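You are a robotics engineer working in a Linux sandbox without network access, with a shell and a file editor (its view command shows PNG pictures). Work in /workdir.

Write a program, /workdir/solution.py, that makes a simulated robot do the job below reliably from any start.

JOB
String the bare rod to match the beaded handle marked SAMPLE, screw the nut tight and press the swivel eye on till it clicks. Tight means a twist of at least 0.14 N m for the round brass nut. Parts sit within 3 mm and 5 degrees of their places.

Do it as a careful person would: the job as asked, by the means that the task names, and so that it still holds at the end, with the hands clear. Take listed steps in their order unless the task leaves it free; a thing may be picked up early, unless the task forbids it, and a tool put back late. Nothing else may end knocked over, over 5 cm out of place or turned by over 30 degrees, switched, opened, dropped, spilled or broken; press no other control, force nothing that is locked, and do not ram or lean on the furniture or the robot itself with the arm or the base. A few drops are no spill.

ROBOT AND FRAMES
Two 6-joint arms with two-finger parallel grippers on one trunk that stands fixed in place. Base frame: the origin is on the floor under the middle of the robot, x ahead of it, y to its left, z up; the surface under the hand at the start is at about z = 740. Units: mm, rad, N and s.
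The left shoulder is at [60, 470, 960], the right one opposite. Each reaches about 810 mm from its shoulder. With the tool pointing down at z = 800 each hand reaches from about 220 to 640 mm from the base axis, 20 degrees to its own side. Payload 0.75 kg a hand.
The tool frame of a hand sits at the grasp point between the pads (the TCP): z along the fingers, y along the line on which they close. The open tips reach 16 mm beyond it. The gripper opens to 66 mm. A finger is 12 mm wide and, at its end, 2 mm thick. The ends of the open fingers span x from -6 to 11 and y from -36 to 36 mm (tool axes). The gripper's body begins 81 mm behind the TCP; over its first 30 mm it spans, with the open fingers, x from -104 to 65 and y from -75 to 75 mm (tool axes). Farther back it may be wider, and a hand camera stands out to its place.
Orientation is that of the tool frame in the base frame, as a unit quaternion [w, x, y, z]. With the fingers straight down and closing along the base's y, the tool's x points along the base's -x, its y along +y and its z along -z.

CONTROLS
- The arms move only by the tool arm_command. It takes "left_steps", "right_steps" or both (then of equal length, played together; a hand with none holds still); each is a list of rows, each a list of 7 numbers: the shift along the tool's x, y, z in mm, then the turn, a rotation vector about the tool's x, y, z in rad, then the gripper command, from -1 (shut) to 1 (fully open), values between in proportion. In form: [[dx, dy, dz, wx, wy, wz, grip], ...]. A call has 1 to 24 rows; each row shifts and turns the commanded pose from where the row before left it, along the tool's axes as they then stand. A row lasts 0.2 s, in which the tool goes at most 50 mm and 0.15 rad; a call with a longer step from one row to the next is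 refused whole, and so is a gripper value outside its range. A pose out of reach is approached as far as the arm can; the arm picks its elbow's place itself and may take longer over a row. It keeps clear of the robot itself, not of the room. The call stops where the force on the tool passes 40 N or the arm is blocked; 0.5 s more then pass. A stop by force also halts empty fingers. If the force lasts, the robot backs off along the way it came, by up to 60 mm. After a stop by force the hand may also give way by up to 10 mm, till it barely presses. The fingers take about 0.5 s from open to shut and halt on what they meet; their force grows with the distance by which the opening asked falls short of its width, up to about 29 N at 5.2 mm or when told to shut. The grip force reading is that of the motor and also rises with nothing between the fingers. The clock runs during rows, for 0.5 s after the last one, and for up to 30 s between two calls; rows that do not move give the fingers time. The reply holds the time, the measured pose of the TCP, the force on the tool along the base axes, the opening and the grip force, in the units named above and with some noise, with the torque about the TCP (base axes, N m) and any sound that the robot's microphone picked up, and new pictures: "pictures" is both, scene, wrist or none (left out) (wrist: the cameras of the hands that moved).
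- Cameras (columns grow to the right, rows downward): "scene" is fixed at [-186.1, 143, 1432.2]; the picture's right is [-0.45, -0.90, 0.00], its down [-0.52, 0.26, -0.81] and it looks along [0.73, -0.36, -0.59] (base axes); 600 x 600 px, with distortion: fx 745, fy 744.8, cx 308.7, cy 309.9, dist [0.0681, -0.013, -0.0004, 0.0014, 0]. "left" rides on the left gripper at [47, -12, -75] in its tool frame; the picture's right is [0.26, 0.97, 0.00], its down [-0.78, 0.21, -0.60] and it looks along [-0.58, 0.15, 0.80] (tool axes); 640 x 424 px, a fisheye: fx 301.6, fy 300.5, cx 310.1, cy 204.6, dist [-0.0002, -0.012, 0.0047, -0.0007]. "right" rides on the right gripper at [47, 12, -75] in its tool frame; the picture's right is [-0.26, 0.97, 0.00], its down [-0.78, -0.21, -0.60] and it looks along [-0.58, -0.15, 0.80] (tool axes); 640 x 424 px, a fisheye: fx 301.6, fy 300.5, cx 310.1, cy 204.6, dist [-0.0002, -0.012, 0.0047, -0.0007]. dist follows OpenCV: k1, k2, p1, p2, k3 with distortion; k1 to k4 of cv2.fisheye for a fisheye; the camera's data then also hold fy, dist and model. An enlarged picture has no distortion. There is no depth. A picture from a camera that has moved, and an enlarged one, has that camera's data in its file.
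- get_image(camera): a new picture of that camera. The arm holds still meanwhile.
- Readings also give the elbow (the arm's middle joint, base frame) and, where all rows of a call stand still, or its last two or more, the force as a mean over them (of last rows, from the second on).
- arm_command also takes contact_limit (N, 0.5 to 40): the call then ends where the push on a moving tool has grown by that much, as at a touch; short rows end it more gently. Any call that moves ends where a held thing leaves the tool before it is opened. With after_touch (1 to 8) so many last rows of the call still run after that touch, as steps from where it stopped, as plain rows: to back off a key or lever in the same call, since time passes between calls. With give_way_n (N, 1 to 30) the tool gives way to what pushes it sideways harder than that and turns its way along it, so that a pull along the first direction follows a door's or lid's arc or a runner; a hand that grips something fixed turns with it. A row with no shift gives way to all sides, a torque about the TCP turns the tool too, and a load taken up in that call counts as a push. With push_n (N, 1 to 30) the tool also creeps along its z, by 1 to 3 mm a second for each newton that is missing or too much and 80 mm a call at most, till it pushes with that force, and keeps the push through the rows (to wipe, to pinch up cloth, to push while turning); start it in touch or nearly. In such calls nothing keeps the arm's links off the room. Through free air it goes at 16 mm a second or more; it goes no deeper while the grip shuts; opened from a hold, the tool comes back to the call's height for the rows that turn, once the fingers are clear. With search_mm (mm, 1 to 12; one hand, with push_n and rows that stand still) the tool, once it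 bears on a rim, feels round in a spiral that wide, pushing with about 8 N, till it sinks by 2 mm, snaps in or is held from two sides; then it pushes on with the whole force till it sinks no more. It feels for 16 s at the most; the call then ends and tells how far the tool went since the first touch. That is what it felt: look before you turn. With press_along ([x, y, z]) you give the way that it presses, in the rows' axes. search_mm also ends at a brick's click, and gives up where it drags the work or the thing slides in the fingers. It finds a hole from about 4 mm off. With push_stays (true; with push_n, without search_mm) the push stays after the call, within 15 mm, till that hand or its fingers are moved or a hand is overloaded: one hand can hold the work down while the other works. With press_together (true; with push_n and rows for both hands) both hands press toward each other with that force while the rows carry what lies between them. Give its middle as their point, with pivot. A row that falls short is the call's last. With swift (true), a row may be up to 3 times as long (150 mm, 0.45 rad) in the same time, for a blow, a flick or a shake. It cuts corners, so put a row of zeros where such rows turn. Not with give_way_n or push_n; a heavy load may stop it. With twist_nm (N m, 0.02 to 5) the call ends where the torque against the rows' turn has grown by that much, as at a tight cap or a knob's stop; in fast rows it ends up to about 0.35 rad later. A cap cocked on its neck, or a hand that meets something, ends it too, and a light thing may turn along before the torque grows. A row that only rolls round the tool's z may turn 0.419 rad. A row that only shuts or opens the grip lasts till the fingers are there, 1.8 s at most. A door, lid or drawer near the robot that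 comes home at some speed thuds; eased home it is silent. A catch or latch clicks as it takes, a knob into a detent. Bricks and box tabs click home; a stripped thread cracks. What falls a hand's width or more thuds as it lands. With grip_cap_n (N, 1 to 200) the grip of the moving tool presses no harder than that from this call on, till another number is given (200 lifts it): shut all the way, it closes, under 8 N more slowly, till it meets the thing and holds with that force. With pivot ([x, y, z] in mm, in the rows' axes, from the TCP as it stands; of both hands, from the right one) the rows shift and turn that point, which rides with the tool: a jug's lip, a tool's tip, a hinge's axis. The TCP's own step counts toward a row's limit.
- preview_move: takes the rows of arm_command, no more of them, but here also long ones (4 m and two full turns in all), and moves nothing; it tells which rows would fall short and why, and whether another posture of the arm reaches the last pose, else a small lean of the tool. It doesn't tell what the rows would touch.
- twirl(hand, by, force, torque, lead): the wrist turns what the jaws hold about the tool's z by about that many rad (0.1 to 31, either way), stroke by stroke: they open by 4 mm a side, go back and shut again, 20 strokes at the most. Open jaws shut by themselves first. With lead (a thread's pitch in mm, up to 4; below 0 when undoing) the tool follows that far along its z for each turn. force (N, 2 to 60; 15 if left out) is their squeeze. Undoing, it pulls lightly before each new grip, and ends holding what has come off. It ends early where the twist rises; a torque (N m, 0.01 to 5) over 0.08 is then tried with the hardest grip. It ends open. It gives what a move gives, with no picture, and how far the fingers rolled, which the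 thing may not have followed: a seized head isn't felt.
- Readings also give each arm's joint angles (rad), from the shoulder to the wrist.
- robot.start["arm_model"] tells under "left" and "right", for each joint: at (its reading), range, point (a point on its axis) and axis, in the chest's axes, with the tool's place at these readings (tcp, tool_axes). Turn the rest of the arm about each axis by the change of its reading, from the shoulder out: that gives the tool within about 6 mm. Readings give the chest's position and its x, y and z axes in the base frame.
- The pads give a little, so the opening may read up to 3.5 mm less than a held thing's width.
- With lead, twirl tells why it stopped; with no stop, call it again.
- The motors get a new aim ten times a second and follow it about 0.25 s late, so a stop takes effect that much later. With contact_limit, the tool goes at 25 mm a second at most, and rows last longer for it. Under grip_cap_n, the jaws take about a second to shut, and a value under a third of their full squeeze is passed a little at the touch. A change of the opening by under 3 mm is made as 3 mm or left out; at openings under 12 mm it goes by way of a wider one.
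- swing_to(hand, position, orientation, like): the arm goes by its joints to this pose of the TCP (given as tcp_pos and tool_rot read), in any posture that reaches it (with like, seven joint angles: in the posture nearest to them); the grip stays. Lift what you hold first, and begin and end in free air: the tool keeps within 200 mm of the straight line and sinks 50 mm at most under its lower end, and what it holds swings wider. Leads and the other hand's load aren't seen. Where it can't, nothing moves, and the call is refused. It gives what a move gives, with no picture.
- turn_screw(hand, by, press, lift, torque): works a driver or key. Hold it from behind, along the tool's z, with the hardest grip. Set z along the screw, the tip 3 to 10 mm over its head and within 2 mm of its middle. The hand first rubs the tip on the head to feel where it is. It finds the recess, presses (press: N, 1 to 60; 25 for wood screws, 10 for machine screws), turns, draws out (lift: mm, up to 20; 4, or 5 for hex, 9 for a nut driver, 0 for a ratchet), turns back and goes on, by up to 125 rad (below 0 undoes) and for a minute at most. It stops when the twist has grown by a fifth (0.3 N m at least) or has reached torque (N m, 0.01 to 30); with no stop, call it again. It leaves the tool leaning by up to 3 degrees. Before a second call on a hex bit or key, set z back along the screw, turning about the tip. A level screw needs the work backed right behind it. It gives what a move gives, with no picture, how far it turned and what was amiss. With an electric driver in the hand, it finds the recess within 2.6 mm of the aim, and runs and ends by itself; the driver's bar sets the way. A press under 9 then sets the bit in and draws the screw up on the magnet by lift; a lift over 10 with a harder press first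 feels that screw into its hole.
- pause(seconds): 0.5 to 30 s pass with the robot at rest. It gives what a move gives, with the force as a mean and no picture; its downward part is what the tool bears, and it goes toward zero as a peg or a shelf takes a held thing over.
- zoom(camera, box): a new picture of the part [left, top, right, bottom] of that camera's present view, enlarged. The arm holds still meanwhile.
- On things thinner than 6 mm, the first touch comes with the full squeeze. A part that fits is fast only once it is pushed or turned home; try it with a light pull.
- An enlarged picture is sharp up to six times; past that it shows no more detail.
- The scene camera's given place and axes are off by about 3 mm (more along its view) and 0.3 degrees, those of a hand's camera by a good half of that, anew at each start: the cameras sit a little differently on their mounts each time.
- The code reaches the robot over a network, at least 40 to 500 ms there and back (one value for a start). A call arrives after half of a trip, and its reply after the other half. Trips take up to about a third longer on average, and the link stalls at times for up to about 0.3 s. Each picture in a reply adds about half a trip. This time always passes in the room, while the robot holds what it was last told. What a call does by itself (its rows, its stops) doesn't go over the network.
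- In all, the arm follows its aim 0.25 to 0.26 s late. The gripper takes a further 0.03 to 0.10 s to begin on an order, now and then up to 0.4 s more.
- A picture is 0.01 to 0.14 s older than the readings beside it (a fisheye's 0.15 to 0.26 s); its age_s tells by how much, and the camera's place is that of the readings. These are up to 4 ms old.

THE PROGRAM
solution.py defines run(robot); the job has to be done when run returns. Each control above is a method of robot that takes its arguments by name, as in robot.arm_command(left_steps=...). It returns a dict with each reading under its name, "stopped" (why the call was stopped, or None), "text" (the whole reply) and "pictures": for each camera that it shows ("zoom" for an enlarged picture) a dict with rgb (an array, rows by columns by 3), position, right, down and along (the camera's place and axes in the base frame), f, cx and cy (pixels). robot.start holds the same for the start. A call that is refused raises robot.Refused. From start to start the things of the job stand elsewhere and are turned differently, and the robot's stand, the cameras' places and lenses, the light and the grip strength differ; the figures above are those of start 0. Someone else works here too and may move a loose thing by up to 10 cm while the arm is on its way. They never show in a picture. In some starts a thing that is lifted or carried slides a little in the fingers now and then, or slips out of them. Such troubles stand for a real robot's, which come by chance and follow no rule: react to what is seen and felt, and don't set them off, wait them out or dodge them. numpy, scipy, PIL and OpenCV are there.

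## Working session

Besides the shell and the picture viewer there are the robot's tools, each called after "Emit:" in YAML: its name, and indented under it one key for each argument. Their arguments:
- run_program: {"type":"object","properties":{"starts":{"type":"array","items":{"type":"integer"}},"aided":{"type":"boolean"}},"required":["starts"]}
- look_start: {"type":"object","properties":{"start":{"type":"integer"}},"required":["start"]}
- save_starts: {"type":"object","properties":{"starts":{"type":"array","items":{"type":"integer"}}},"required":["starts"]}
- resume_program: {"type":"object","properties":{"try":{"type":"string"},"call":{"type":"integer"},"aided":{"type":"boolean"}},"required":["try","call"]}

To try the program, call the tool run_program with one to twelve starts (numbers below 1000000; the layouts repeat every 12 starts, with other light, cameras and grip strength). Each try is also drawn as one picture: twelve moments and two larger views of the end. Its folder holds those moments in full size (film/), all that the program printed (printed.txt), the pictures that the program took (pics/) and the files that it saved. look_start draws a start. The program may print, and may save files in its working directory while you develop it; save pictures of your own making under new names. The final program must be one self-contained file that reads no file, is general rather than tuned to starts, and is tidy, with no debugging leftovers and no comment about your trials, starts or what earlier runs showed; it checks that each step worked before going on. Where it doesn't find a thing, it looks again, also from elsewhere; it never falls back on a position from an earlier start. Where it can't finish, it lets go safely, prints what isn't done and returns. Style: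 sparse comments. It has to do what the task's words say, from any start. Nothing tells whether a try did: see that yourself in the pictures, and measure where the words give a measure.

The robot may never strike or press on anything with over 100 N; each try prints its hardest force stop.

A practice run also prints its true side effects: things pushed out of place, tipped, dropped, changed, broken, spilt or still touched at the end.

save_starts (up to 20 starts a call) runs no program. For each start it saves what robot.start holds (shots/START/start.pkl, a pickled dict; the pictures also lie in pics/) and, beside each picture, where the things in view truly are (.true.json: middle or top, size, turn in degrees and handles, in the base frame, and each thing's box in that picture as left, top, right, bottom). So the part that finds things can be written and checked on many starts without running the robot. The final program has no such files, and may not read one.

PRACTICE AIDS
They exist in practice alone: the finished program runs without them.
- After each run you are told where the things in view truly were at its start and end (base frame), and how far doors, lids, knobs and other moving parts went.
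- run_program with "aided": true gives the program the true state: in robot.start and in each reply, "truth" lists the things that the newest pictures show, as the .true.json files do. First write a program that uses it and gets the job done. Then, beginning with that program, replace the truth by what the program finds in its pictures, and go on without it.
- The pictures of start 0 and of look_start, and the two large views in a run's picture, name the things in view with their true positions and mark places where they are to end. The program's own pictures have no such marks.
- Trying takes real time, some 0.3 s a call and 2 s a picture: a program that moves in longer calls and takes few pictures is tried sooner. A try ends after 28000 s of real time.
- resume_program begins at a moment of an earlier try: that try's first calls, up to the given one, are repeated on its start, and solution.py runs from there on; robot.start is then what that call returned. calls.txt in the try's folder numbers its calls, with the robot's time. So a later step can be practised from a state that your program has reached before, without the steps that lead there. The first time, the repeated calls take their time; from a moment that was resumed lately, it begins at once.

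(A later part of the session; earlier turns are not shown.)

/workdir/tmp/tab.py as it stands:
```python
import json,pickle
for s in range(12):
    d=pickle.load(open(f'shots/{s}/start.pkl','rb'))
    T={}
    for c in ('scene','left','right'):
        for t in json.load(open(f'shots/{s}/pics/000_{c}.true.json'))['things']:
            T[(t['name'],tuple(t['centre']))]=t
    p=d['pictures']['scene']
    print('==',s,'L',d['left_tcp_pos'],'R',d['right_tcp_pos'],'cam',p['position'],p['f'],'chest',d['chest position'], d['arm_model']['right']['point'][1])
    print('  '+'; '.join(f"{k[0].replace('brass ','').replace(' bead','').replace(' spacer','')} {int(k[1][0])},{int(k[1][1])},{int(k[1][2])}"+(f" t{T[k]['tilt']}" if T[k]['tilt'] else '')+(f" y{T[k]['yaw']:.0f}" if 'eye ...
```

```bash
cd /workdir && ls runs/002_start0 runs/002_start0/pics && cut -c1-600 runs/002_start0/printed.txt | head -50; cat runs/002_start0/calls.txt | cut -c1-200
```

```text
runs/002_start0:
calls.txt
film
film.png
pics
printed.txt
solution.py

runs/002_start0/pics:
000_left.json
000_left.png
000_right.json
000_right.png
000_scene.json
000_scene.png
001_zoom.json
001_zoom.png
002_zoom.json
002_zoom.png
003_right.json
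003_right.png
003_scene.json
003_scene.png
004_zoom.json
004_zoom.png
['Refused', 'start']
dict_keys(['stopped', 'text', 't', 'left_tcp_pos', 'left_tool_rot', 'left_wrist_force', 'left_moment', 'left_opening', 'left_gripper_force', 'left_joint angles', 'left_elbow', 'right_tcp_pos', 'right_tool_rot', 'right_wrist_force', 'right_moment', 'right_opening', 'right_gripper_force', 'right_joint angles', 'right_elbow', 'chest position', 'chest axes', 'truth', 'pictures', 'arm_model'])
3.76 times; it has an f, cx and cy of its own
{'position': array([-186.1,  143. , 1432.2]), 'right': array([-0.4459, -0.8951,  0.    ]), 'down': array([-0.5244,  0.2612, -0.8104]), 'along': array([ 0.7254, -0.3613, -0.5859]), 'f': 2798.9, 'cx': 115.4, 'cy': 651.4, 'age_s': 0.071, 'rgb': (600, 600, 3)} ['stopped', 'text', '3.76 times; it has an f, cx and cy of its own', 'truth', 'pictures']
12.03 times; it has an f, cx and cy of its own
{'position': array([-186.1,  143. , 1432.2]), 'right': array([-0.4459, -0.8951,  0.    ]), 'down': array([-0.5244,  0.2612, -0.8104]), 'along': array([ 0.7254, -0.3613, -0.5859]), 'f': 8959.5, 'cx': -484.4, 'cy': 971.5, 'age_s': 0.068, 'rgb': (600, 600, 3)} ['stopped', 'text', '12.03 times; it has an f, cx and cy of its own', 'truth', 'pictures']
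t: 3.5
left_tcp_pos: [287.1, 21.0, 1068.6]
left_tool_rot: [-0.006, 0.003, 1.0, 0.008]
left_wrist_force: [3.4, -8.6, 4.6]
left_moment: [0.21, 0.02, 0.02]
left_opening: 66.0
left_gripper_force: 0.0
left_joint angles: [1.101, 0.627, 0.0, 0.602, 0.005, 1.932, 1.094]
left_elbow: [162.1, 270.0, 1168.1]
right_tcp_pos: [430.2, -289.6, 1003.3]
right_tool_rot: [0.38, -0.205, 0.898, 0.088]
right_wrist_force: [0.1, -0.2, 4.7]
right_moment: [-0.1, 0.22, -0.06]
right_opening: 66.0
right_gripper_force: 0.1
right_joint angles: [0.456, -0.213, 0.0, 2.208, -0.014, 0.346, 0.017]
right_elbow: [54.9, -472.0, 1266.0]
right joints allow a turn about the tool's z of: [2.967, -2.967]
chest position: [0.1, -0.1, 960.0]
chest axes: [[1.0, 0.0, 0.0], [0.0, 1.0, 0.0], [0.0, 0.0, 1.0]]
[{'name': 'brass end cup', 'centre': [644.0, -267.0, 746.0], 'size': [24.0, 23.0, 12.0], 'yaw': -97.0, 'tilt': 0, 'foot_top_z': [740.0, 752.0]}, {'name': 'brown bead', 'centre': [392.0, -328.0, 749.0], 'size': [28.0, 27.0, 18.0], 'yaw': 155.0, 'tilt': 0, 'foot_top_z': [740.0, 758.0]}, {'name': 'cream spacer', 'centre': [551.0, -338.0, 744.0], 'size': [25.0, 24.0, 8.0], 'yaw': 40.0, 'tilt': 0, 'foot_top_z': [740.0, 748.0]}, {'name': 'black bead', 'centre': [630.0, -212.0, 749.0], 'size': [28.0, 27.0, 18.0], 'yaw': 133.0, 'tilt': 0, 'foot_top_z': [740.0, 758.0]}, {'name': 'teal spacer', 'centre'
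4.59 times; it has an f, cx and cy of its own
{'position': array([ 346.7, -317.3, 1021.3]), 'right': array([-0.2591,  0.9485,  0.1822]), 'down': array([ 0.1877, -0.1355,  0.9729]), 'along': array([ 0.9474,  0.2862, -0.1429]), 'f': 1385.4, 'cx': 293.8, 'cy': 804.5, 'age_s': 0.23, 'rgb': (640, 640, 3)} ['stopped', 'text', '4.59 times; it has an f, cx and cy of its own', 'truth', 'pictures']
Traceback (most recent call last):
  File "solution.py", line 47, in run
    z('right', r['pictures']['right'], [465, -270, 790], 40)
    ~^^^^^^^^^^^^^^^^^^^^^^^^^^^^^^^^^^^^^^^^^^^^^^^^^^^^^^^
  File "solution.py", line 39, in z
    r = robot.zoom(camera=cam, box=[int(u[0]-half), int(u[1]-half), int(u[0]+half), int(u[1]+half)])
Refused: -109 is not a number from 0 to 424
1 0.1 s zoom
2 0.2 s zoom
3 3.5 s arm_command
4 3.7 s zoom
```

```bash
cd /workdir && cat > mont.py <<'E'
#!/usr/bin/env python3
"""mont.py out.png cols cell files... : labelled montage"""
import sys, os
from PIL import Image, ImageDraw
out, cols, cell = sys.argv[1], int(sys.argv[2]), int(sys.argv[3])
fs = sys.argv[4:]
ims = []
for f in fs:
    im = Image.open(f).convert('RGB'); s = cell / im.width
    im = im.resize((cell, int(im.height * s)), Image.LANCZOS)
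    ImageDraw.Draw(im).text((3, 3), os.path.basename(f)[:-4], fill=(255, 0, 255)); ims.append(im)
rows = [ims[i:i + cols] for i in range(0, len(ims), cols)]
W = Image.new('RGB', (cols * cell, sum(max(i.height for i in r) for r in rows))); y = 0
for r in rows:
    for j, i in enumerate(r): W.paste(i, (j * cell, y))
    y += max(i.height for i in r)
W.save(out)
E
chmod +x mont.py; P=runs/002_start0/pics; ./mont.py tmp/a.png 2 600 $P/001_zoom.png $P/002_zoom.png $P/003_right.png $P/004_zoom.png
```

```text
(no output)
```

View /workdir/tmp/a.png

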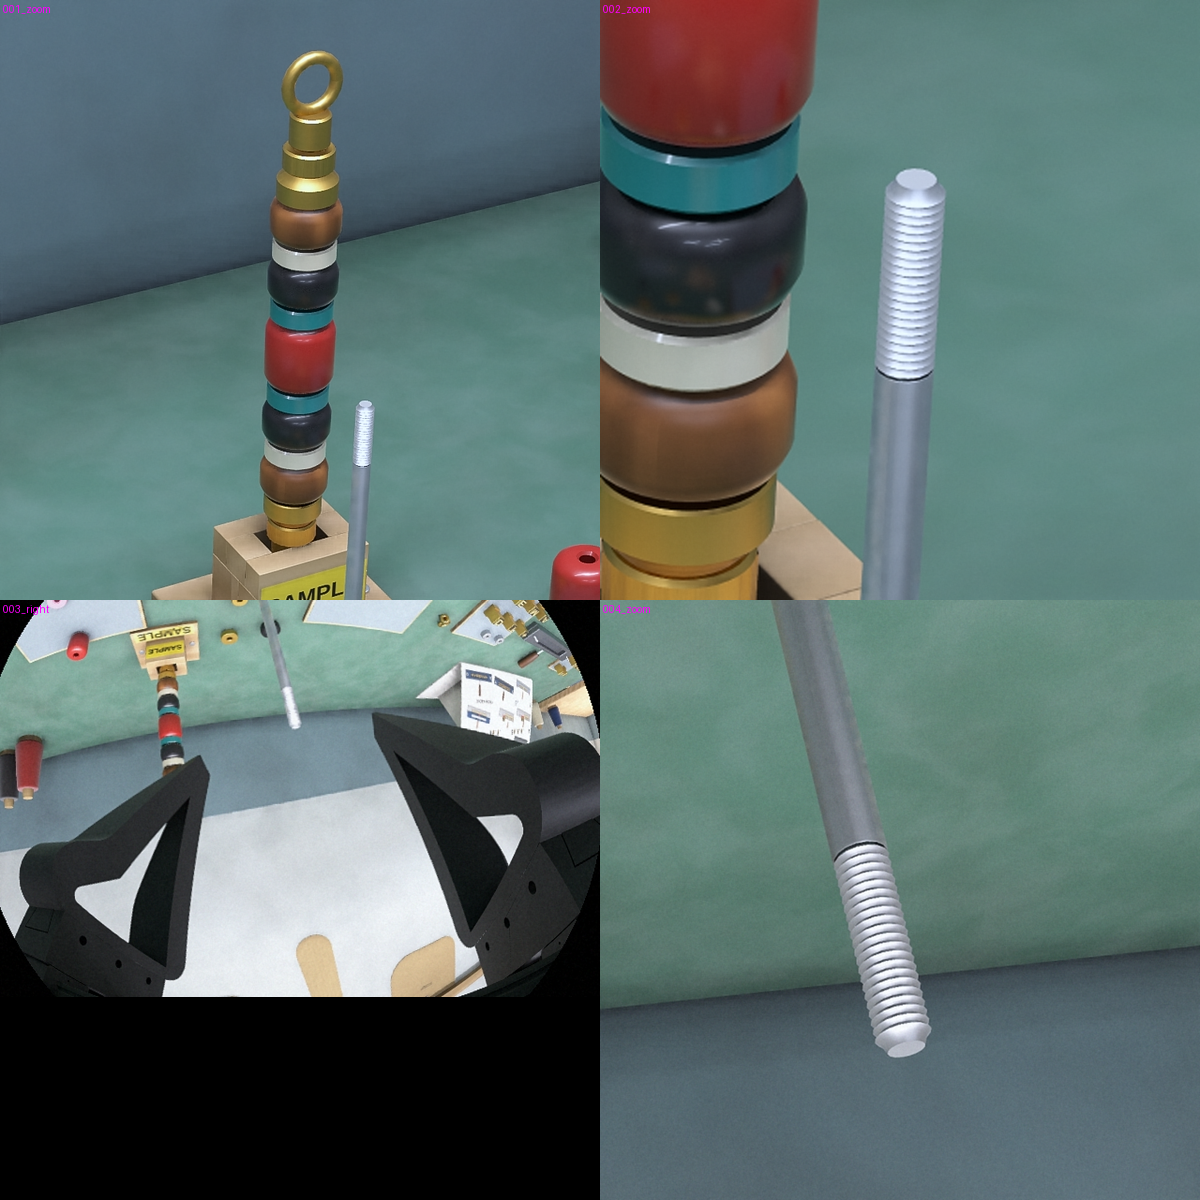

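```bash
cd /workdir
mkdir -p dev && cat > dev/base0.py <<'E'
import numpy as np, cv2, pickle, time
from scipy.spatial.transform import Rotation as Rot
np.set_printoptions(precision=2, suppress=True, linewidth=200)

def project(p, X):
    d = np.asarray(X, float) - p['position']
    c = np.array([d @ p['right'], d @ p['down'], d @ p['along']])
    x, y = c[0] / c[2], c[1] / c[2]
    k = p.get('dist')
    if p.get('model') == 'fisheye':
        r = np.hypot(x, y); t = np.arctan(r)
        s = t * (1 + k[0]*t**2 + k[1]*t**4 + k[2]*t**6 + k[3]*t**8) / r
    elif k is not None:
        r2 = x*x + y*y; s = 1 + k[0]*r2 + k[1]*r2*r2
    else:
        s = 1
    return np.array([p['f']*x*s + p['cx'], p.get('fy', p['f'])*y*s + p['cy']]).T

def pose(r, h):
    q = r[h + '_tool_rot']
    return np.array(r[h + '_tcp_pos']), Rot.from_quat([q[1], q[2], q[3], q[0]]).as_matrix()

def rows(p0, R0, p1, R1, g, n):
    w = Rot.from_matrix(R0.T @ R1).as_rotvec() / n
    out = []; R = R0
    for i in range(n):
        out.append([*(R.T @ (p1 - p0) / n), *w, g]); R = R @ Rot.from_rotvec(w).as_matrix()
    return [[float(x) for x in r] for r in out]

def tool(az, tilt, roll=0):
    return Rot.from_euler('z', az).as_matrix() @ Rot.from_euler('y', -tilt).as_matrix() @ np.diag([-1., 1, -1]) @ Rot.from_euler('z', roll).as_matrix()

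def azim(h, p):
    return np.arctan2(p[1] - (470 if h == 'left' else -470), p[0] - 60)

class X:
    def __init__(s, robot):
        s.robot = robot; s.r = robot.start; s.log = []; s.n = 0
        s.cmd = {h: pose(s.r, h) for h in ('left', 'right')}; s.g = {'left': 1, 'right': 1}
        s.pic = dict(s.r['pictures'])
        s.log.append((0, 'start', {}, s.strip(s.r), dict(s.cmd)))
    def strip(s, r):
        d = {k: v for k, v in r.items() if k != 'pictures'}
        d['pictures'] = {c: {k: v for k, v in p.items() if k != 'rgb'} for c, p in (r.get('pictures') or {}).items()}
        return d
    def call(s, name, **kw):
        r = getattr(s.robot, name)(**kw); s.n += 1
        if 'right_tcp_pos' in r: s.r = r
        s.pic.update(r.get('pictures') or {})
        s.log.append((s.n, name, kw, s.strip(r), dict(s.cmd)))
        extra = [l for l in r['text'].split('\n') if not l.startswith(('left', 'right', 't:', 'chest')) and 'times; it has' not in l]
        if extra or r.get('stopped'): print('  #', s.n, name, r.get('stopped'), extra)
        return r
    def save(s): pickle.dump(s.log, open('log.pkl', 'wb'))
    def go(s, h, p, R=None, g=None, v=35, hold=0, say=True, **kw):
        p0, R0 = s.cmd[h]; p = np.array(p, float); R = R0 if R is None else R
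        if g is not None: s.g[h] = g
        n = int(max(np.linalg.norm(p - p0) / v, Rot.from_matrix(R0.T @ R).magnitude() / 0.14)) + 1
        rs = rows(p0, R0, p, R, s.g[h], n) + [[0, 0, 0, 0, 0, 0, s.g[h]]] * hold
        s.cmd[h] = (p, R)
        for i in range(0, len(rs), 24):
            r = s.call('arm_command', **{h + '_steps': rs[i:i + 24]}, **kw)
        pm, Rm = pose(r, h)
        if say: print(s.n, r['t'], 'cmd', p, 'err', pm - p, 'rot', np.degrees(Rot.from_matrix(Rm @ R.T).as_rotvec()), 'F', r[h + '_wrist_force'], 'op', r[h + '_opening'], r[h + '_gripper_force'])
        return r
    def look(s, h): return s.call('get_image', camera=h)['pictures'][h]
    def zoom(s, h, Xw, half):
        u = project(s.pic[h], Xw); H, W = s.pic[h]['rgb'].shape[:2]
        u = np.clip(u, half, [W - half, H - half]).astype(int)
        return s.call('zoom', camera=h, box=[int(u[0]-half), int(u[1]-half), int(u[0]+half), int(u[1]+half)])['pictures']['zoom']

def run(robot):
    x = X(robot)
    try: main(x)
    finally: x.save()
E
cat > dev/e1.py <<'E'
def main(x):
    h = 'right'
    p = np.array([400., -450, 1000]); x.go(h, p, tool(0, 0.3))
    for i in range(3): x.go(h, p)
    for ax in range(3):
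        for d in [1, 1, 1, 1, 1, 1, -1, -1, -1, -1, -1, -1, -1, -1, -1, -1, 4]:
            p = p.copy(); p[ax] += d; x.go(h, p)
    t = time.time(); x.look(h); print('pic', time.time() - t)
    for P in ([455, -525, 754], [444, -400, 757], [591, -464, 763], [536, -635, 749]):
        P = np.array(P, float)
        for tilt in (0.0, 0.6):
            x.go(h, P + [0, 0, 90], tool(azim(h, P), tilt))
            x.look(h)
            x.go(h, P + [0, 0, 35], hold=1)
            x.look(h); x.zoom(h, P, 55)
            x.go(h, P + [0, 0, 90])
    x.go(h, [400, -450, 1050], tool(0, 0.2)); x.look(h)
    h = 'left'
    P = np.array([573., 78, 746])
    for tilt in (0.3, 0.6):
        x.go(h, P + [0, 0, 120], tool(azim(h, P), tilt)); x.look(h)
        x.go(h, P + [0, 0, 45], hold=1)
        x.look(h); x.zoom(h, P, 60)
    x.go(h, P + [0, 0, 70], tool(azim(h, P), 0.3))
    x.go(h, P + [0, 0, 45], tool(azim(h, P), 0.3, 1.5), hold=1)
    x.look(h); x.zoom(h, P, 60)
E
cat dev/base0.py dev/e1.py > solution.py
```

```text
(no output)
```

Emit:
run_program:
  starts: [0]
  aided: true

```text
start 0: the program ran to its end; ended at 94 s after 120 calls; force stops 0; side effects: none; picture: runs/003_start0/film.png
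truly, at the start (base frame, mm): brass end cup middle [644.0, -267.0, 746.0], turned -97.0 degrees; brown bead middle [392.0, -328.0, 749.0], turned 155.0 degrees; cream spacer middle [551.0, -338.0, 744.0], turned 40.0 degrees; black bead middle [630.0, -212.0, 749.0], turned 133.0 degrees; teal spacer middle [294.0, -385.0, 744.0], turned -106.0 degrees; long red bead middle [591.0, -464.0, 763.0], turned -78.0 degrees; teal spacer middle [259.0, -187.0, 744.0], turned -104.0 degrees; black bead middle [536.0, -635.0, 749.0], turned -150.0 degrees; cream spacer middle [516.0, -129.0, 752.0], turned -31.0 degrees; brown bead middle [444.0, -400.0, 757.0], turned -37.0 degrees; brass end cup middle [455.0, -525.0, 754.0], turned 90.0 degrees; round brass nut middle [574.0, -259.0, 744.0], turned -22.0 degrees; swivel eye middle [573.0, 78.0, 746.0], turned 134.0 degrees; bare handle rod middle [465.0, -270.0, 860.0], turned -90.0 degrees; letter e type block middle [445.0, 143.0, 764.0], turned -90.0 degrees; letter m type block middle [445.0, 195.0, 764.0], turned -90.0 degrees
truly, at the end (base frame, mm): brass end cup middle [644.0, -267.0, 746.0], turned -97.0 degrees; brown bead middle [392.0, -328.0, 749.0], turned 155.0 degrees; cream spacer middle [551.0, -338.0, 744.0], turned 40.0 degrees; black bead middle [630.0, -212.0, 749.0], turned 133.0 degrees; teal spacer middle [294.0, -385.0, 744.0], turned -106.0 degrees; long red bead middle [591.0, -464.0, 763.0], turned -78.0 degrees; teal spacer middle [259.0, -187.0, 744.0], turned -104.0 degrees; black bead middle [456.0, -629.0, 749.0], turned -154.0 degrees; cream spacer middle [516.0, -129.0, 752.0], turned -31.0 degrees; brown bead middle [444.0, -400.0, 757.0], turned -37.0 degrees; brass end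 cup middle [455.0, -525.0, 754.0], turned 90.0 degrees; round brass nut middle [574.0, -259.0, 744.0], turned -22.0 degrees; swivel eye middle [573.0, 78.0, 746.0], turned 134.0 degrees; letter d type block middle [505.0, 143.0, 764.0], turned -90.0 degrees; knurled steel nut middle [565.0, 195.0, 753.0], turned 90.0 degrees; letter t type block middle [505.0, 195.0, 764.0], turned -90.0 degrees
0.1
81 64.0 cmd [ 591. -464.  853.] err [-3.9  1.2 -1.7] rot [0.23 0.12 0.04] F [-10.1, -0.5, 1.4] op 66.0 0.2
  # 82 get_image None ['taken']
83 65.3 cmd [ 591. -464.  798.] err [0.  1.5 2.3] rot [ 0.34  0.12 -0.07] F [1.1, 0.2, 3.3] op 66.0 0.1
  # 84 get_image None ['taken']
86 66.6 cmd [ 591. -464.  853.] err [ -5.5   1.5 -18.6] rot [ 0.33  2.06 -0.07] F [1.3, 0.5, -5.1] op 66.0 0.0
87 68.2 cmd [ 591. -464.  853.] err [ -2.6   1.8 -13.5] rot [0.44 2.08 0.21] F [8.5, 0.3, -2.8] op 66.0 0.1
  # 88 get_image None ['taken']
89 69.5 cmd [ 591. -464.  798.] err [2.2 1.6 2.4] rot [ 0.49 -0.06  0.1 ] F [1.3, -0.3, 2.7] op 66.0 0.1
  # 90 get_image None ['taken']
92 70.8 cmd [ 591. -464.  853.] err [ -5.2   2.  -15.4] rot [0.44 1.61 0.21] F [1.7, 0.5, -5.6] op 66.0 0.1
93 72.6 cmd [ 536. -635.  839.] err [-2.   3.  -3.8] rot [0.58 0.02 0.23] F [-9.6, 3.5, 1.6] op 66.0 0.0
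  # 94 get_image None ['taken']
95 74.0 cmd [ 536. -635.  784.] err [ 0.6  2.  -0.1] rot [ 0.45 -0.08 -0.22] F [1.0, -0.5, 3.4] op 66.0 0.1
  # 96 get_image None ['taken']
98 75.2 cmd [ 536. -635.  839.] err [ -5.8   4.2 -19.4] rot [ 1.21  1.66 -0.11] F [0.2, 0.4, -4.6] op 66.0 0.0
99 76.8 cmd [ 536. -635.  839.] err [ -2.1   2.7 -12. ] rot [1.08 1.44 0.09] F [8.7, -2.4, -3.8] op 66.0 0.0
  # 100 get_image None ['taken']
101 78.1 cmd [ 536. -635.  784.] err [0.  1.5 0.2] rot [0.62 0.05 0.01] F [-0.7, -0.4, 3.4] op 66.0 0.1
  # 102 get_image None ['taken']
104 79.4 cmd [ 536. -635.  839.] err [ -4.2   3.3 -13.2] rot [ 0.96  1.21 -0.06] F [3.0, -1.9, -5.6] op 66.0 0.1
105 81.8 cmd [ 400. -450. 1050.] err [-0.3 -1.5 -8.2] rot [ 0.24  1.13 -0.09] F [0.9, 0.6, -4.2] op 66.0 0.0
  # 106 get_image None ['taken']
107 84.8 cmd [573.  78. 866.] err [-0.9  1.6  0.3] rot [-0.34  0.7   0.52] F [-11.2, 7.7, 0.8] op 66.0 0.1
  # 108 get_image None ['taken']
109 86.4 cmd [573.  78. 791.] err [0.2 0.8 3.2] rot [-0.46  0.37  0.5 ] F [-7.9, 6.9, 1.7] op 66.0 0.1
  # 110 get_image None ['taken']
112 87.9 cmd [573.  78. 866.] err [ -1.5   1.9 -12.8] rot [0.55 1.49 0.52] F [11.3, -7.3, -3.7] op 66.0 0.0
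  # 113 get_image None ['taken']
114 89.4 cmd [573.  78. 791.] err [ 0.4 -1.7  6.6] rot [-0.43  0.06  0.51] F [1.3, -0.7, 3.2] op 66.0 0.0
  # 115 get_image None ['taken']
117 90.9 cmd [573.  78. 816.] err [-2.7 -1.8  1.3] rot [-0.75  0.33 -0.01] F [-11.6, 8.3, 0.9] op 66.0 0.0
118 93.9 cmd [573.  78. 791.] err [-2.  -1.6  0.6] rot [-0.51  0.48  0.24] F [-11.7, 9.1, 0.9] op 66.0 0.1
  # 119 get_image None ['taken']
```

```bash
cd /workdir; D=$(ls -d runs/* | tail -1); ls $D $D/pics | grep -v json | tr '\n' ' '; cat $D/printed.txt | cut -c1-150
```

```text
runs/003_start0: calls.txt film film.png log.pkl pics printed.txt solution.py  runs/003_start0/pics: 000_left.png 000_right.png 000_scene.png 064_right.png 066_right.png 068_right.png 069_zoom.png 073_right.png 075_right.png 076_zoom.png 079_right.png 082_right.png 083_zoom.png 086_right.png 088_right.png 089_zoom.png 093_right.png 095_right.png 096_zoom.png 100_right.png 102_right.png 103_zoom.png 106_right.png 109_right.png 110_zoom.png 113_right.png 115_right.png 116_zoom.png 120_right.png 123_left.png 125_left.png 126_zoom.png 128_left.png 130_left.png 131_zoom.png 135_left.png 136_zoom.png 1 1.6 cmd [ 400. -450. 1000.] err [-0.2  0.4  3.1] rot [ 0.24 -0.06 -0.08] F [0.1, 0.1, 4.3] op 66.0 0.1
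2 2.4 cmd [ 400. -450. 1000.] err [0.3 0.6 2.6] rot [ 0.24 -0.17 -0.08] F [-0.5, 0.5, 3.2] op 66.0 0.0
3 3.2 cmd [ 400. -450. 1000.] err [0.  0.6 2.5] rot [ 0.24 -0.06 -0.08] F [0.5, 0.7, 4.0] op 66.0 0.1
4 4.0 cmd [ 400. -450. 1000.] err [0.  0.6 2.3] rot [ 0.24 -0.06 -0.08] F [-0.6, -0.3, 3.5] op 66.0 0.1
5 4.8 cmd [ 401. -450. 1000.] err [-0.9  0.7  1.6] rot [ 0.15 -0.06 -0.21] F [-1.3, 0.8, 1.2] op 66.0 0.1
6 5.6 cmd [ 402. -450. 1000.] err [-1.7  0.7  0.7] rot [ 0.15  0.05 -0.21] F [-3.6, 0.5, 0.9] op 66.0 0.1
7 6.4 cmd [ 403. -450. 1000.] err [-2.3  0.8 -1.2] rot [ 0.24  0.39 -0.08] F [-4.3, -0.5, 0.3] op 66.0 0.0
8 7.2 cmd [ 404. -450. 1000.] err [-3.1  0.8 -1.5] rot [ 0.15  0.51 -0.21] F [-3.7, -0.2, 0.7] op 66.0 0.0
9 8.0 cmd [ 405. -450. 1000.] err [-3.1  0.5 -1.8] rot [ 0.15  0.51 -0.21] F [-5.9, -0.8, -2.3] op 66.0 0.1
10 8.8 cmd [ 406. -450. 1000.] err [-3.6  0.6 -2.1] rot [ 0.15  0.51 -0.21] F [-5.9, 0.9, -1.7] op 66.0 0.1
11 9.6 cmd [ 405. -450. 1000.] err [-2.5  0.7 -1.8] rot [ 0.15  0.51 -0.21] F [-4.0, 0.9, -1.5] op 66.0 0.1
12 10.4 cmd [ 404. -450. 1000.] err [-1.4  0.7 -1.7] rot [ 0.15  0.51 -0.21] F [1.2, -0.6, 0.3] op 66.0 0.1
13 11.2 cmd [ 403. -450. 1000.] err [-0.4  0.7 -1.7] rot [ 0.15  0.51 -0.21] F [1.8, 0.2, 0.4] op 66.0 0.0
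14 12.0 cmd [ 402. -450. 1000.] err [ 0.6  0.7 -1.7] rot [ 0.15  0.51 -0.21] F [3.5, 0.0, 0.0] op 66.0 0.1
15 12.8 cmd [ 401. -450. 1000.] err [ 1.1  0.7 -2.2] rot [ 0.15  0.51 -0.21] F [6.8, 0.4, 1.4] op 66.0 0.0
16 13.6 cmd [ 400. -450. 1000.] err [ 0.2  0.6 -3.8] rot [ 0.15  0.75 -0.21] F [7.3, 0.5, 1.3] op 66.0 0.1
17 14.3 cmd [ 399. -450. 1000.] err [ 0.1  0.6 -4.3] rot [ 0.15  0.86 -0.21] F [7.3, 1.0, 1.4] op 66.0 0.0
18 15.2 cmd [ 398. -450. 1000.] err [ 0.8  0.6 -3.6] rot [ 0.15  0.75 -0.21] F [7.8, 0.5, 0.8] op 66.0 0.0
19 16.0 cmd [ 397. -450. 1000.] err [ 1.6  0.6 -3.6] rot [ 0.15  0.75 -0.21] F [7.2, -0.2, 0.7] op 66.0 0.0
20 16.8 cmd [ 396. -450. 1000.] err [ 1.3  0.2 -3.6] rot [ 0.13  0.64 -0.1 ] F [6.7, -0.5, 2.0] op 66.0 0.2
21 17.6 cmd [ 400. -450. 1000.] err [-2.8  0.2 -3.6] rot [ 0.13  0.64 -0.1 ] F [-0.9, -0.8, -0.7] op 66.0 0.2
22 18.4 cmd [ 400. -449. 1000.] err [-2.7 -0.6 -3.5] rot [ 0.13  0.64 -0.1 ] F [-2.4, -0.5, -1.2] op 66.0 0.0
23 19.2 cmd [ 400. -448. 1000.] err [-2.8  0.4 -3.1] rot [ 0.26  0.64 -0.19] F [-1.6, -0.5, -2.0] op 66.0 0.0
24 20.0 cmd [ 400. -447. 1000.] err [-2.7 -0.6 -3. ] rot [ 0.26  0.64 -0.19] F [-1.5, -0.6, -1.3] op 66.0 0.0
25 20.8 cmd [ 400. -446. 1000.] err [-2.6 -1.3 -2.9] rot [ 0.26  0.64 -0.19] F [-3.5, -0.8, -1.1] op 66.0 0.0
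26 21.6 cmd [ 400. -445. 1000.] err [-2.6 -0.9 -2.8] rot [ 0.26  0.64 -0.19] F [-4.5, -1.0, -2.2] op 66.0 0.0
27 22.4 cmd [ 400. -444. 1000.] err [-2.6 -0.7 -2.6] rot [ 0.24  0.64 -0.08] F [-3.1, -1.1, -1.7] op 66.0 0.1
28 23.2 cmd [ 400. -445. 1000.] err [-2.4  0.3 -2.4] rot [ 0.24  0.51 -0.08] F [-4.7, -0.1, -3.0] op 66.0 0.1
29 24.1 cmd [ 400. -446. 1000.] err [-2.3  1.1 -2.2] rot [ 0.24  0.51 -0.08] F [-3.0, 0.5, -3.1] op 66.0 0.1
30 24.9 cmd [ 400. -447. 1000.] err [-2.   0.8 -2.2] rot [ 0.03  0.51 -0.23] F [-3.1, 1.2, -1.6] op 66.0 0.1
31 25.7 cmd [ 400. -448. 1000.] err [-2.1  0.4 -2.1] rot [ 0.03  0.51 -0.23] F [-2.2, 0.3, -0.9] op 66.0 0.0
32 26.5 cmd [ 400. -449. 1000.] err [-2.   1.4 -2.1] rot [ 0.03  0.51 -0.23] F [-2.0, 0.1, -0.9] op 66.0 0.0
33 27.3 cmd [ 400. -450. 1000.] err [-1.8  1.3 -2. ] rot [ 0.15  0.51 -0.21] F [-2.9, 0.3, -0.9] op 66.0 0.1
34 28.1 cmd [ 400. -451. 1000.] err [-1.5  1.1 -1.9] rot [ 0.13  0.39 -0.1 ] F [-2.1, 0.3, -0.7] op 66.0 0.0
35 28.9 cmd [ 400. -452. 1000.] err [-1.5  1.  -1.9] rot [ 0.13  0.39 -0.1 ] F [-2.4, -0.1, -0.8] op 66.0 0.0
36 29.8 cmd [ 400. -453. 1000.] err [-1.3  0.6 -1.8] rot [ 0.13  0.39 -0.1 ] F [-1.8, 0.5, -1.0] op 66.0 0.1
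37 30.6 cmd [ 400. -454. 1000.] err [-1.3  0.7 -1.7] rot [ 0.13  0.39 -0.1 ] F [-1.0, 1.7, -0.8] op 66.0 0.0
38 31.4 cmd [ 400. -450. 1000.] err [-1.2 -0.6 -1.7] rot [ 0.24  0.39 -0.08] F [-0.9, 0.6, -1.2] op 66.0 0.0
39 32.1 cmd [ 400. -450. 1001.] err [-1.2  0.1 -2.5] rot [ 0.24  0.39 -0.08] F [-3.0, -1.4, -2.4] op 66.0 0.0
40 32.9 cmd [ 400. -450. 1002.] err [-1.8  0.3 -3.7] rot [ 0.24  0.64 -0.08] F [-3.0, -1.6, -3.4] op 66.0 0.0
41 33.7 cmd [ 400. -450. 1003.] err [-1.7  0.1 -3.6] rot [ 0.24  0.64 -0.08] F [-2.9, -0.2, -3.3] op 66.0 0.1
42 34.5 cmd [ 400. -450. 1004.] err [-1.3  0.1 -4. ] rot [ 0.24  0.64 -0.08] F [-3.2, 0.3, -3.3] op 66.0 0.1
43 35.3 cmd [ 400. -450. 1005.] err [-1.1  0.3 -4.1] rot [ 0.24  0.51 -0.08] F [-3.4, -0.4, -3.3] op 66.0 0.0
44 36.1 cmd [ 400. -450. 1006.] err [-1.6  0.2 -5.1] rot [ 0.13  0.75 -0.1 ] F [-1.0, -0.3, -3.3] op 66.0 0.0
45 37.0 cmd [ 400. -450. 1005.] err [-1.5  0.2 -3.9] rot [ 0.13  0.75 -0.1 ] F [-0.8, 0.3, -3.5] op 66.0 0.0
46 37.8 cmd [ 400. -450. 1004.] err [-1.5  0.2 -2.7] rot [ 0.13  0.75 -0.1 ] F [-2.6, -0.1, -2.1] op 66.0 0.0
47 38.6 cmd [ 400. -450. 1003.] err [-1.1  0.4 -1.5] rot [ 0.24  0.64 -0.08] F [-0.9, -0.3, 0.6] op 66.0 0.0
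48 39.4 cmd [ 400. -450. 1002.] err [-0.6  0.4 -0.4] rot [ 0.24  0.39 -0.08] F [3.1, 0.6, 2.5] op 66.0 0.0
49 40.2 cmd [ 400. -450. 1001.] err [0.5 0.3 0.8] rot [ 0.24  0.05 -0.08] F [2.1, -0.4, 3.8] op 66.0 0.0
50 41.0 cmd [ 400. -450. 1000.] err [0.  0.3 1.1] rot [ 0.24  0.17 -0.08] F [2.6, 0.6, 3.2] op 66.0 0.1
51 41.8 cmd [ 400. -450.  999.] err [-0.2  0.3  0.8] rot [ 0.24  0.17 -0.08] F [2.0, 0.2, 2.2] op 66.0 0.0
52 42.6 cmd [ 400. -450.  998.] err [-0.1  0.3  1.1] rot [ 0.24  0.05 -0.08] F [2.4, 0.2, 2.7] op 66.0 0.1
53 43.4 cmd [ 400. -450.  997.] err [0.2 0.4 2. ] rot [ 0.24  0.05 -0.08] F [1.1, 0.5, 3.3] op 66.0 0.1
54 44.2 cmd [ 400. -450.  996.] err [0.4 0.3 2.3] rot [ 0.24 -0.17 -0.08] F [0.4, 0.7, 3.5] op 66.0 0.0
55 45.0 cmd [ 400. -450. 1000.] err [-0.9  0.2 -2.8] rot [ 0.24  0.28 -0.08] F [-2.1, -0.2, -2.3] op 66.0 0.2
  # 56 get_image None ['taken']
pic 0.9218659400939941
57 46.9 cmd [ 455. -525.  844.] err [-3.7  4.1 -2.1] rot [0.38 0.55 0.02] F [-5.8, 1.5, 0.2] op 66.0 0.1
  # 58 get_image None ['taken']
59 48.3 cmd [ 455. -525.  789.] err [3.7 2.7 0.3] rot [ 0.21 -0.24  0.02] F [0.8, 1.0, 2.3] op 66.0 0.0
  # 60 get_image None ['taken']
62 49.6 cmd [ 455. -525.  844.] err [ -3.7   3.9 -13.6] rot [0.56 1.45 0.02] F [-0.4, 0.7, -5.3] op 66.0 0.1
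63 51.2 cmd [ 455. -525.  844.] err [-1.2  1.8 -6.1] rot [0.42 1.15 0.23] F [7.4, -1.0, -4.6] op 66.0 0.0
  # 64 get_image None ['taken']
65 52.5 cmd [ 455. -525.  789.] err [1.2 1.5 3.4] rot [ 0.35 -0.3   0.12] F [1.2, 1.0, 3.8] op 66.0 0.1
  # 66 get_image None ['taken']
68 54.0 cmd [ 455. -525.  844.] err [-6.1  1.7 -9.1] rot [0.13 1.28 0.02] F [0.8, 0.6, -6.8] op 66.0 0.1
69 55.6 cmd [ 444. -400.  847.] err [-3.5 -1.1  0.7] rot [ 0.01 -0.11 -0.  ] F [-6.2, -2.8, 0.4] op 66.0 0.0
  # 70 get_image None ['taken']
71 56.9 cmd [ 444. -400.  792.] err [ 0.9 -0.2  2.9] rot [ 0.03 -0.34 -0.12] F [1.8, -0.8, 2.6] op 66.0 0.1
  # 72 get_image None ['taken']
74 58.2 cmd [ 444. -400.  847.] err [-4.6 -0.9 -9.2] rot [-0.24  1.36 -0.12] F [0.6, 0.2, -5.3] op 66.0 0.0
75 59.8 cmd [ 444. -400.  847.] err [-0.8 -0.2 -5.2] rot [ 0.01  1.11 -0.2 ] F [7.1, 0.6, -4.1] op 66.0 0.0
  # 76 get_image None ['taken']
77 61.1 cmd [ 444. -400.  792.] err [1.8 0.5 1.8] rot [ 0.31 -0.17 -0.39] F [1.7, -1.0, 4.5] op 66.0 0.1
  # 78 get_image None ['taken']
80 62.4 cmd [ 444. -400.  847.] err [-4.2 -0.5 -9.5] rot [ 0.01  1.11 -0.2 ] F [-0.5, 1.0, -7.0] op 66.0 0.1
81 64.0 cmd [ 591. -464.  853.] err [-3.9  1.2 -1.7] rot [0.23 0.12 0.04] F [-10.1, -0.5, 1.4] op 66.0 0.2
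  # 82 get_image None ['taken']
83 65.3 cmd [ 591. -464.  798.] err [0.  1.5 2.3] rot [ 0.34  0.12 -0.07] F [1.1, 0.2, 3.3] op 66.0 0.1
  # 84 get_image None ['taken']
86 66.6 cmd [ 591. -464.  853.] err [ -5.5   1.5 -18.6] rot [ 0.33  2.06 -0.07] F [1.3, 0.5, -5.1] op 66.0 0.0
87 68.2 cmd [ 591. -464.  853.] err [ -2.6   1.8 -13.5] rot [0.44 2.08 0.21] F [8.5, 0.3, -2.8] op 66.0 0.1
  # 88 get_image None ['taken']
89 69.5 cmd [ 591. -464.  798.] err [2.2 1.6 2.4] rot [ 0.49 -0.06  0.1 ] F [1.3, -0.3, 2.7] op 66.0 0.1
  # 90 get_image None ['taken']
92 70.8 cmd [ 591. -464.  853.] err [ -5.2   2.  -15.4] rot [0.44 1.61 0.21] F [1.7, 0.5, -5.6] op 66.0 0.1
93 72.6 cmd [ 536. -635.  839.] err [-2.   3.  -3.8] rot [0.58 0.02 0.23] F [-9.6, 3.5, 1.6] op 66.0 0.0
  # 94 get_image None ['taken']
95 74.0 cmd [ 536. -635.  784.] err [ 0.6  2.  -0.1] rot [ 0.45 -0.08 -0.22] F [1.0, -0.5, 3.4] op 66.0 0.1
  # 96 get_image None ['taken']
98 75.2 cmd [ 536. -635.  839.] err [ -5.8   4.2 -19.4] rot [ 1.21  1.66 -0.11] F [0.2, 0.4, -4.6] op 66.0 0.0
99 76.8 cmd [ 536. -635.  839.] err [ -2.1   2.7 -12. ] rot [1.08 1.44 0.09] F [8.7, -2.4, -3.8] op 66.0 0.0
  # 100 get_image None ['taken']
101 78.1 cmd [ 536. -635.  784.] err [0.  1.5 0.2] rot [0.62 0.05 0.01] F [-0.7, -0.4, 3.4] op 66.0 0.1
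  # 102 get_image None ['taken']
104 79.4 cmd [ 536. -635.  839.] err [ -4.2   3.3 -13.2] rot [ 0.96  1.21 -0.06] F [3.0, -1.9, -5.6] op 66.0 0.1
105 81.8 cmd [ 400. -450. 1050.] err [-0.3 -1.5 -8.2] rot [ 0.24  1.13 -0.09] F [0.9, 0.6, -4.2] op 66.0 0.0
  # 106 get_image None ['taken']
107 84.8 cmd [573.  78. 866.] err [-0.9  1.6  0.3] rot [-0.34  0.7   0.52] F [-11.2, 7.7, 0.8] op 66.0 0.1
  # 108 get_image None ['taken']
109 86.4 cmd [573.  78. 791.] err [0.2 0.8 3.2] rot [-0.46  0.37  0.5 ] F [-7.9, 6.9, 1.7] op 66.0 0.1
  # 110 get_image None ['taken']
112 87.9 cmd [573.  78. 866.] err [ -1.5   1.9 -12.8] rot [0.55 1.49 0.52] F [11.3, -7.3, -3.7] op 66.0 0.0
  # 113 get_image None ['taken']
114 89.4 cmd [573.  78. 791.] err [ 0.4 -1.7  6.6] rot [-0.43  0.06  0.51] F [1.3, -0.7, 3.2] op 66.0 0.0
  # 115 get_image None ['taken']
117 90.9 cmd [573.  78. 816.] err [-2.7 -1.8  1.3] rot [-0.75  0.33 -0.01] F [-11.6, 8.3, 0.9] op 66.0 0.0
118 93.9 cmd [573.  78. 791.] err [-2.  -1.6  0.6] rot [-0.51  0.48  0.24] F [-11.7, 9.1, 0.9] op 66.0 0.1
  # 119 get_image None ['taken']
```

```bash
cd /workdir
P=runs/003_start0/pics; ./mont.py tmp/a.png 3 520 $P/069_zoom.png $P/076_zoom.png $P/083_zoom.png $P/089_zoom.png $P/096_zoom.png $P/103_zoom.png $P/126_zoom.png $P/131_zoom.png $P/136_zoom.png; ./mont.py tmp/b.png 2 640 $P/066_right.png $P/068_right.png $P/075_right.png $P/120_right.png $P/123_left.png $P/135_left.png
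```

```text
(no output)
```

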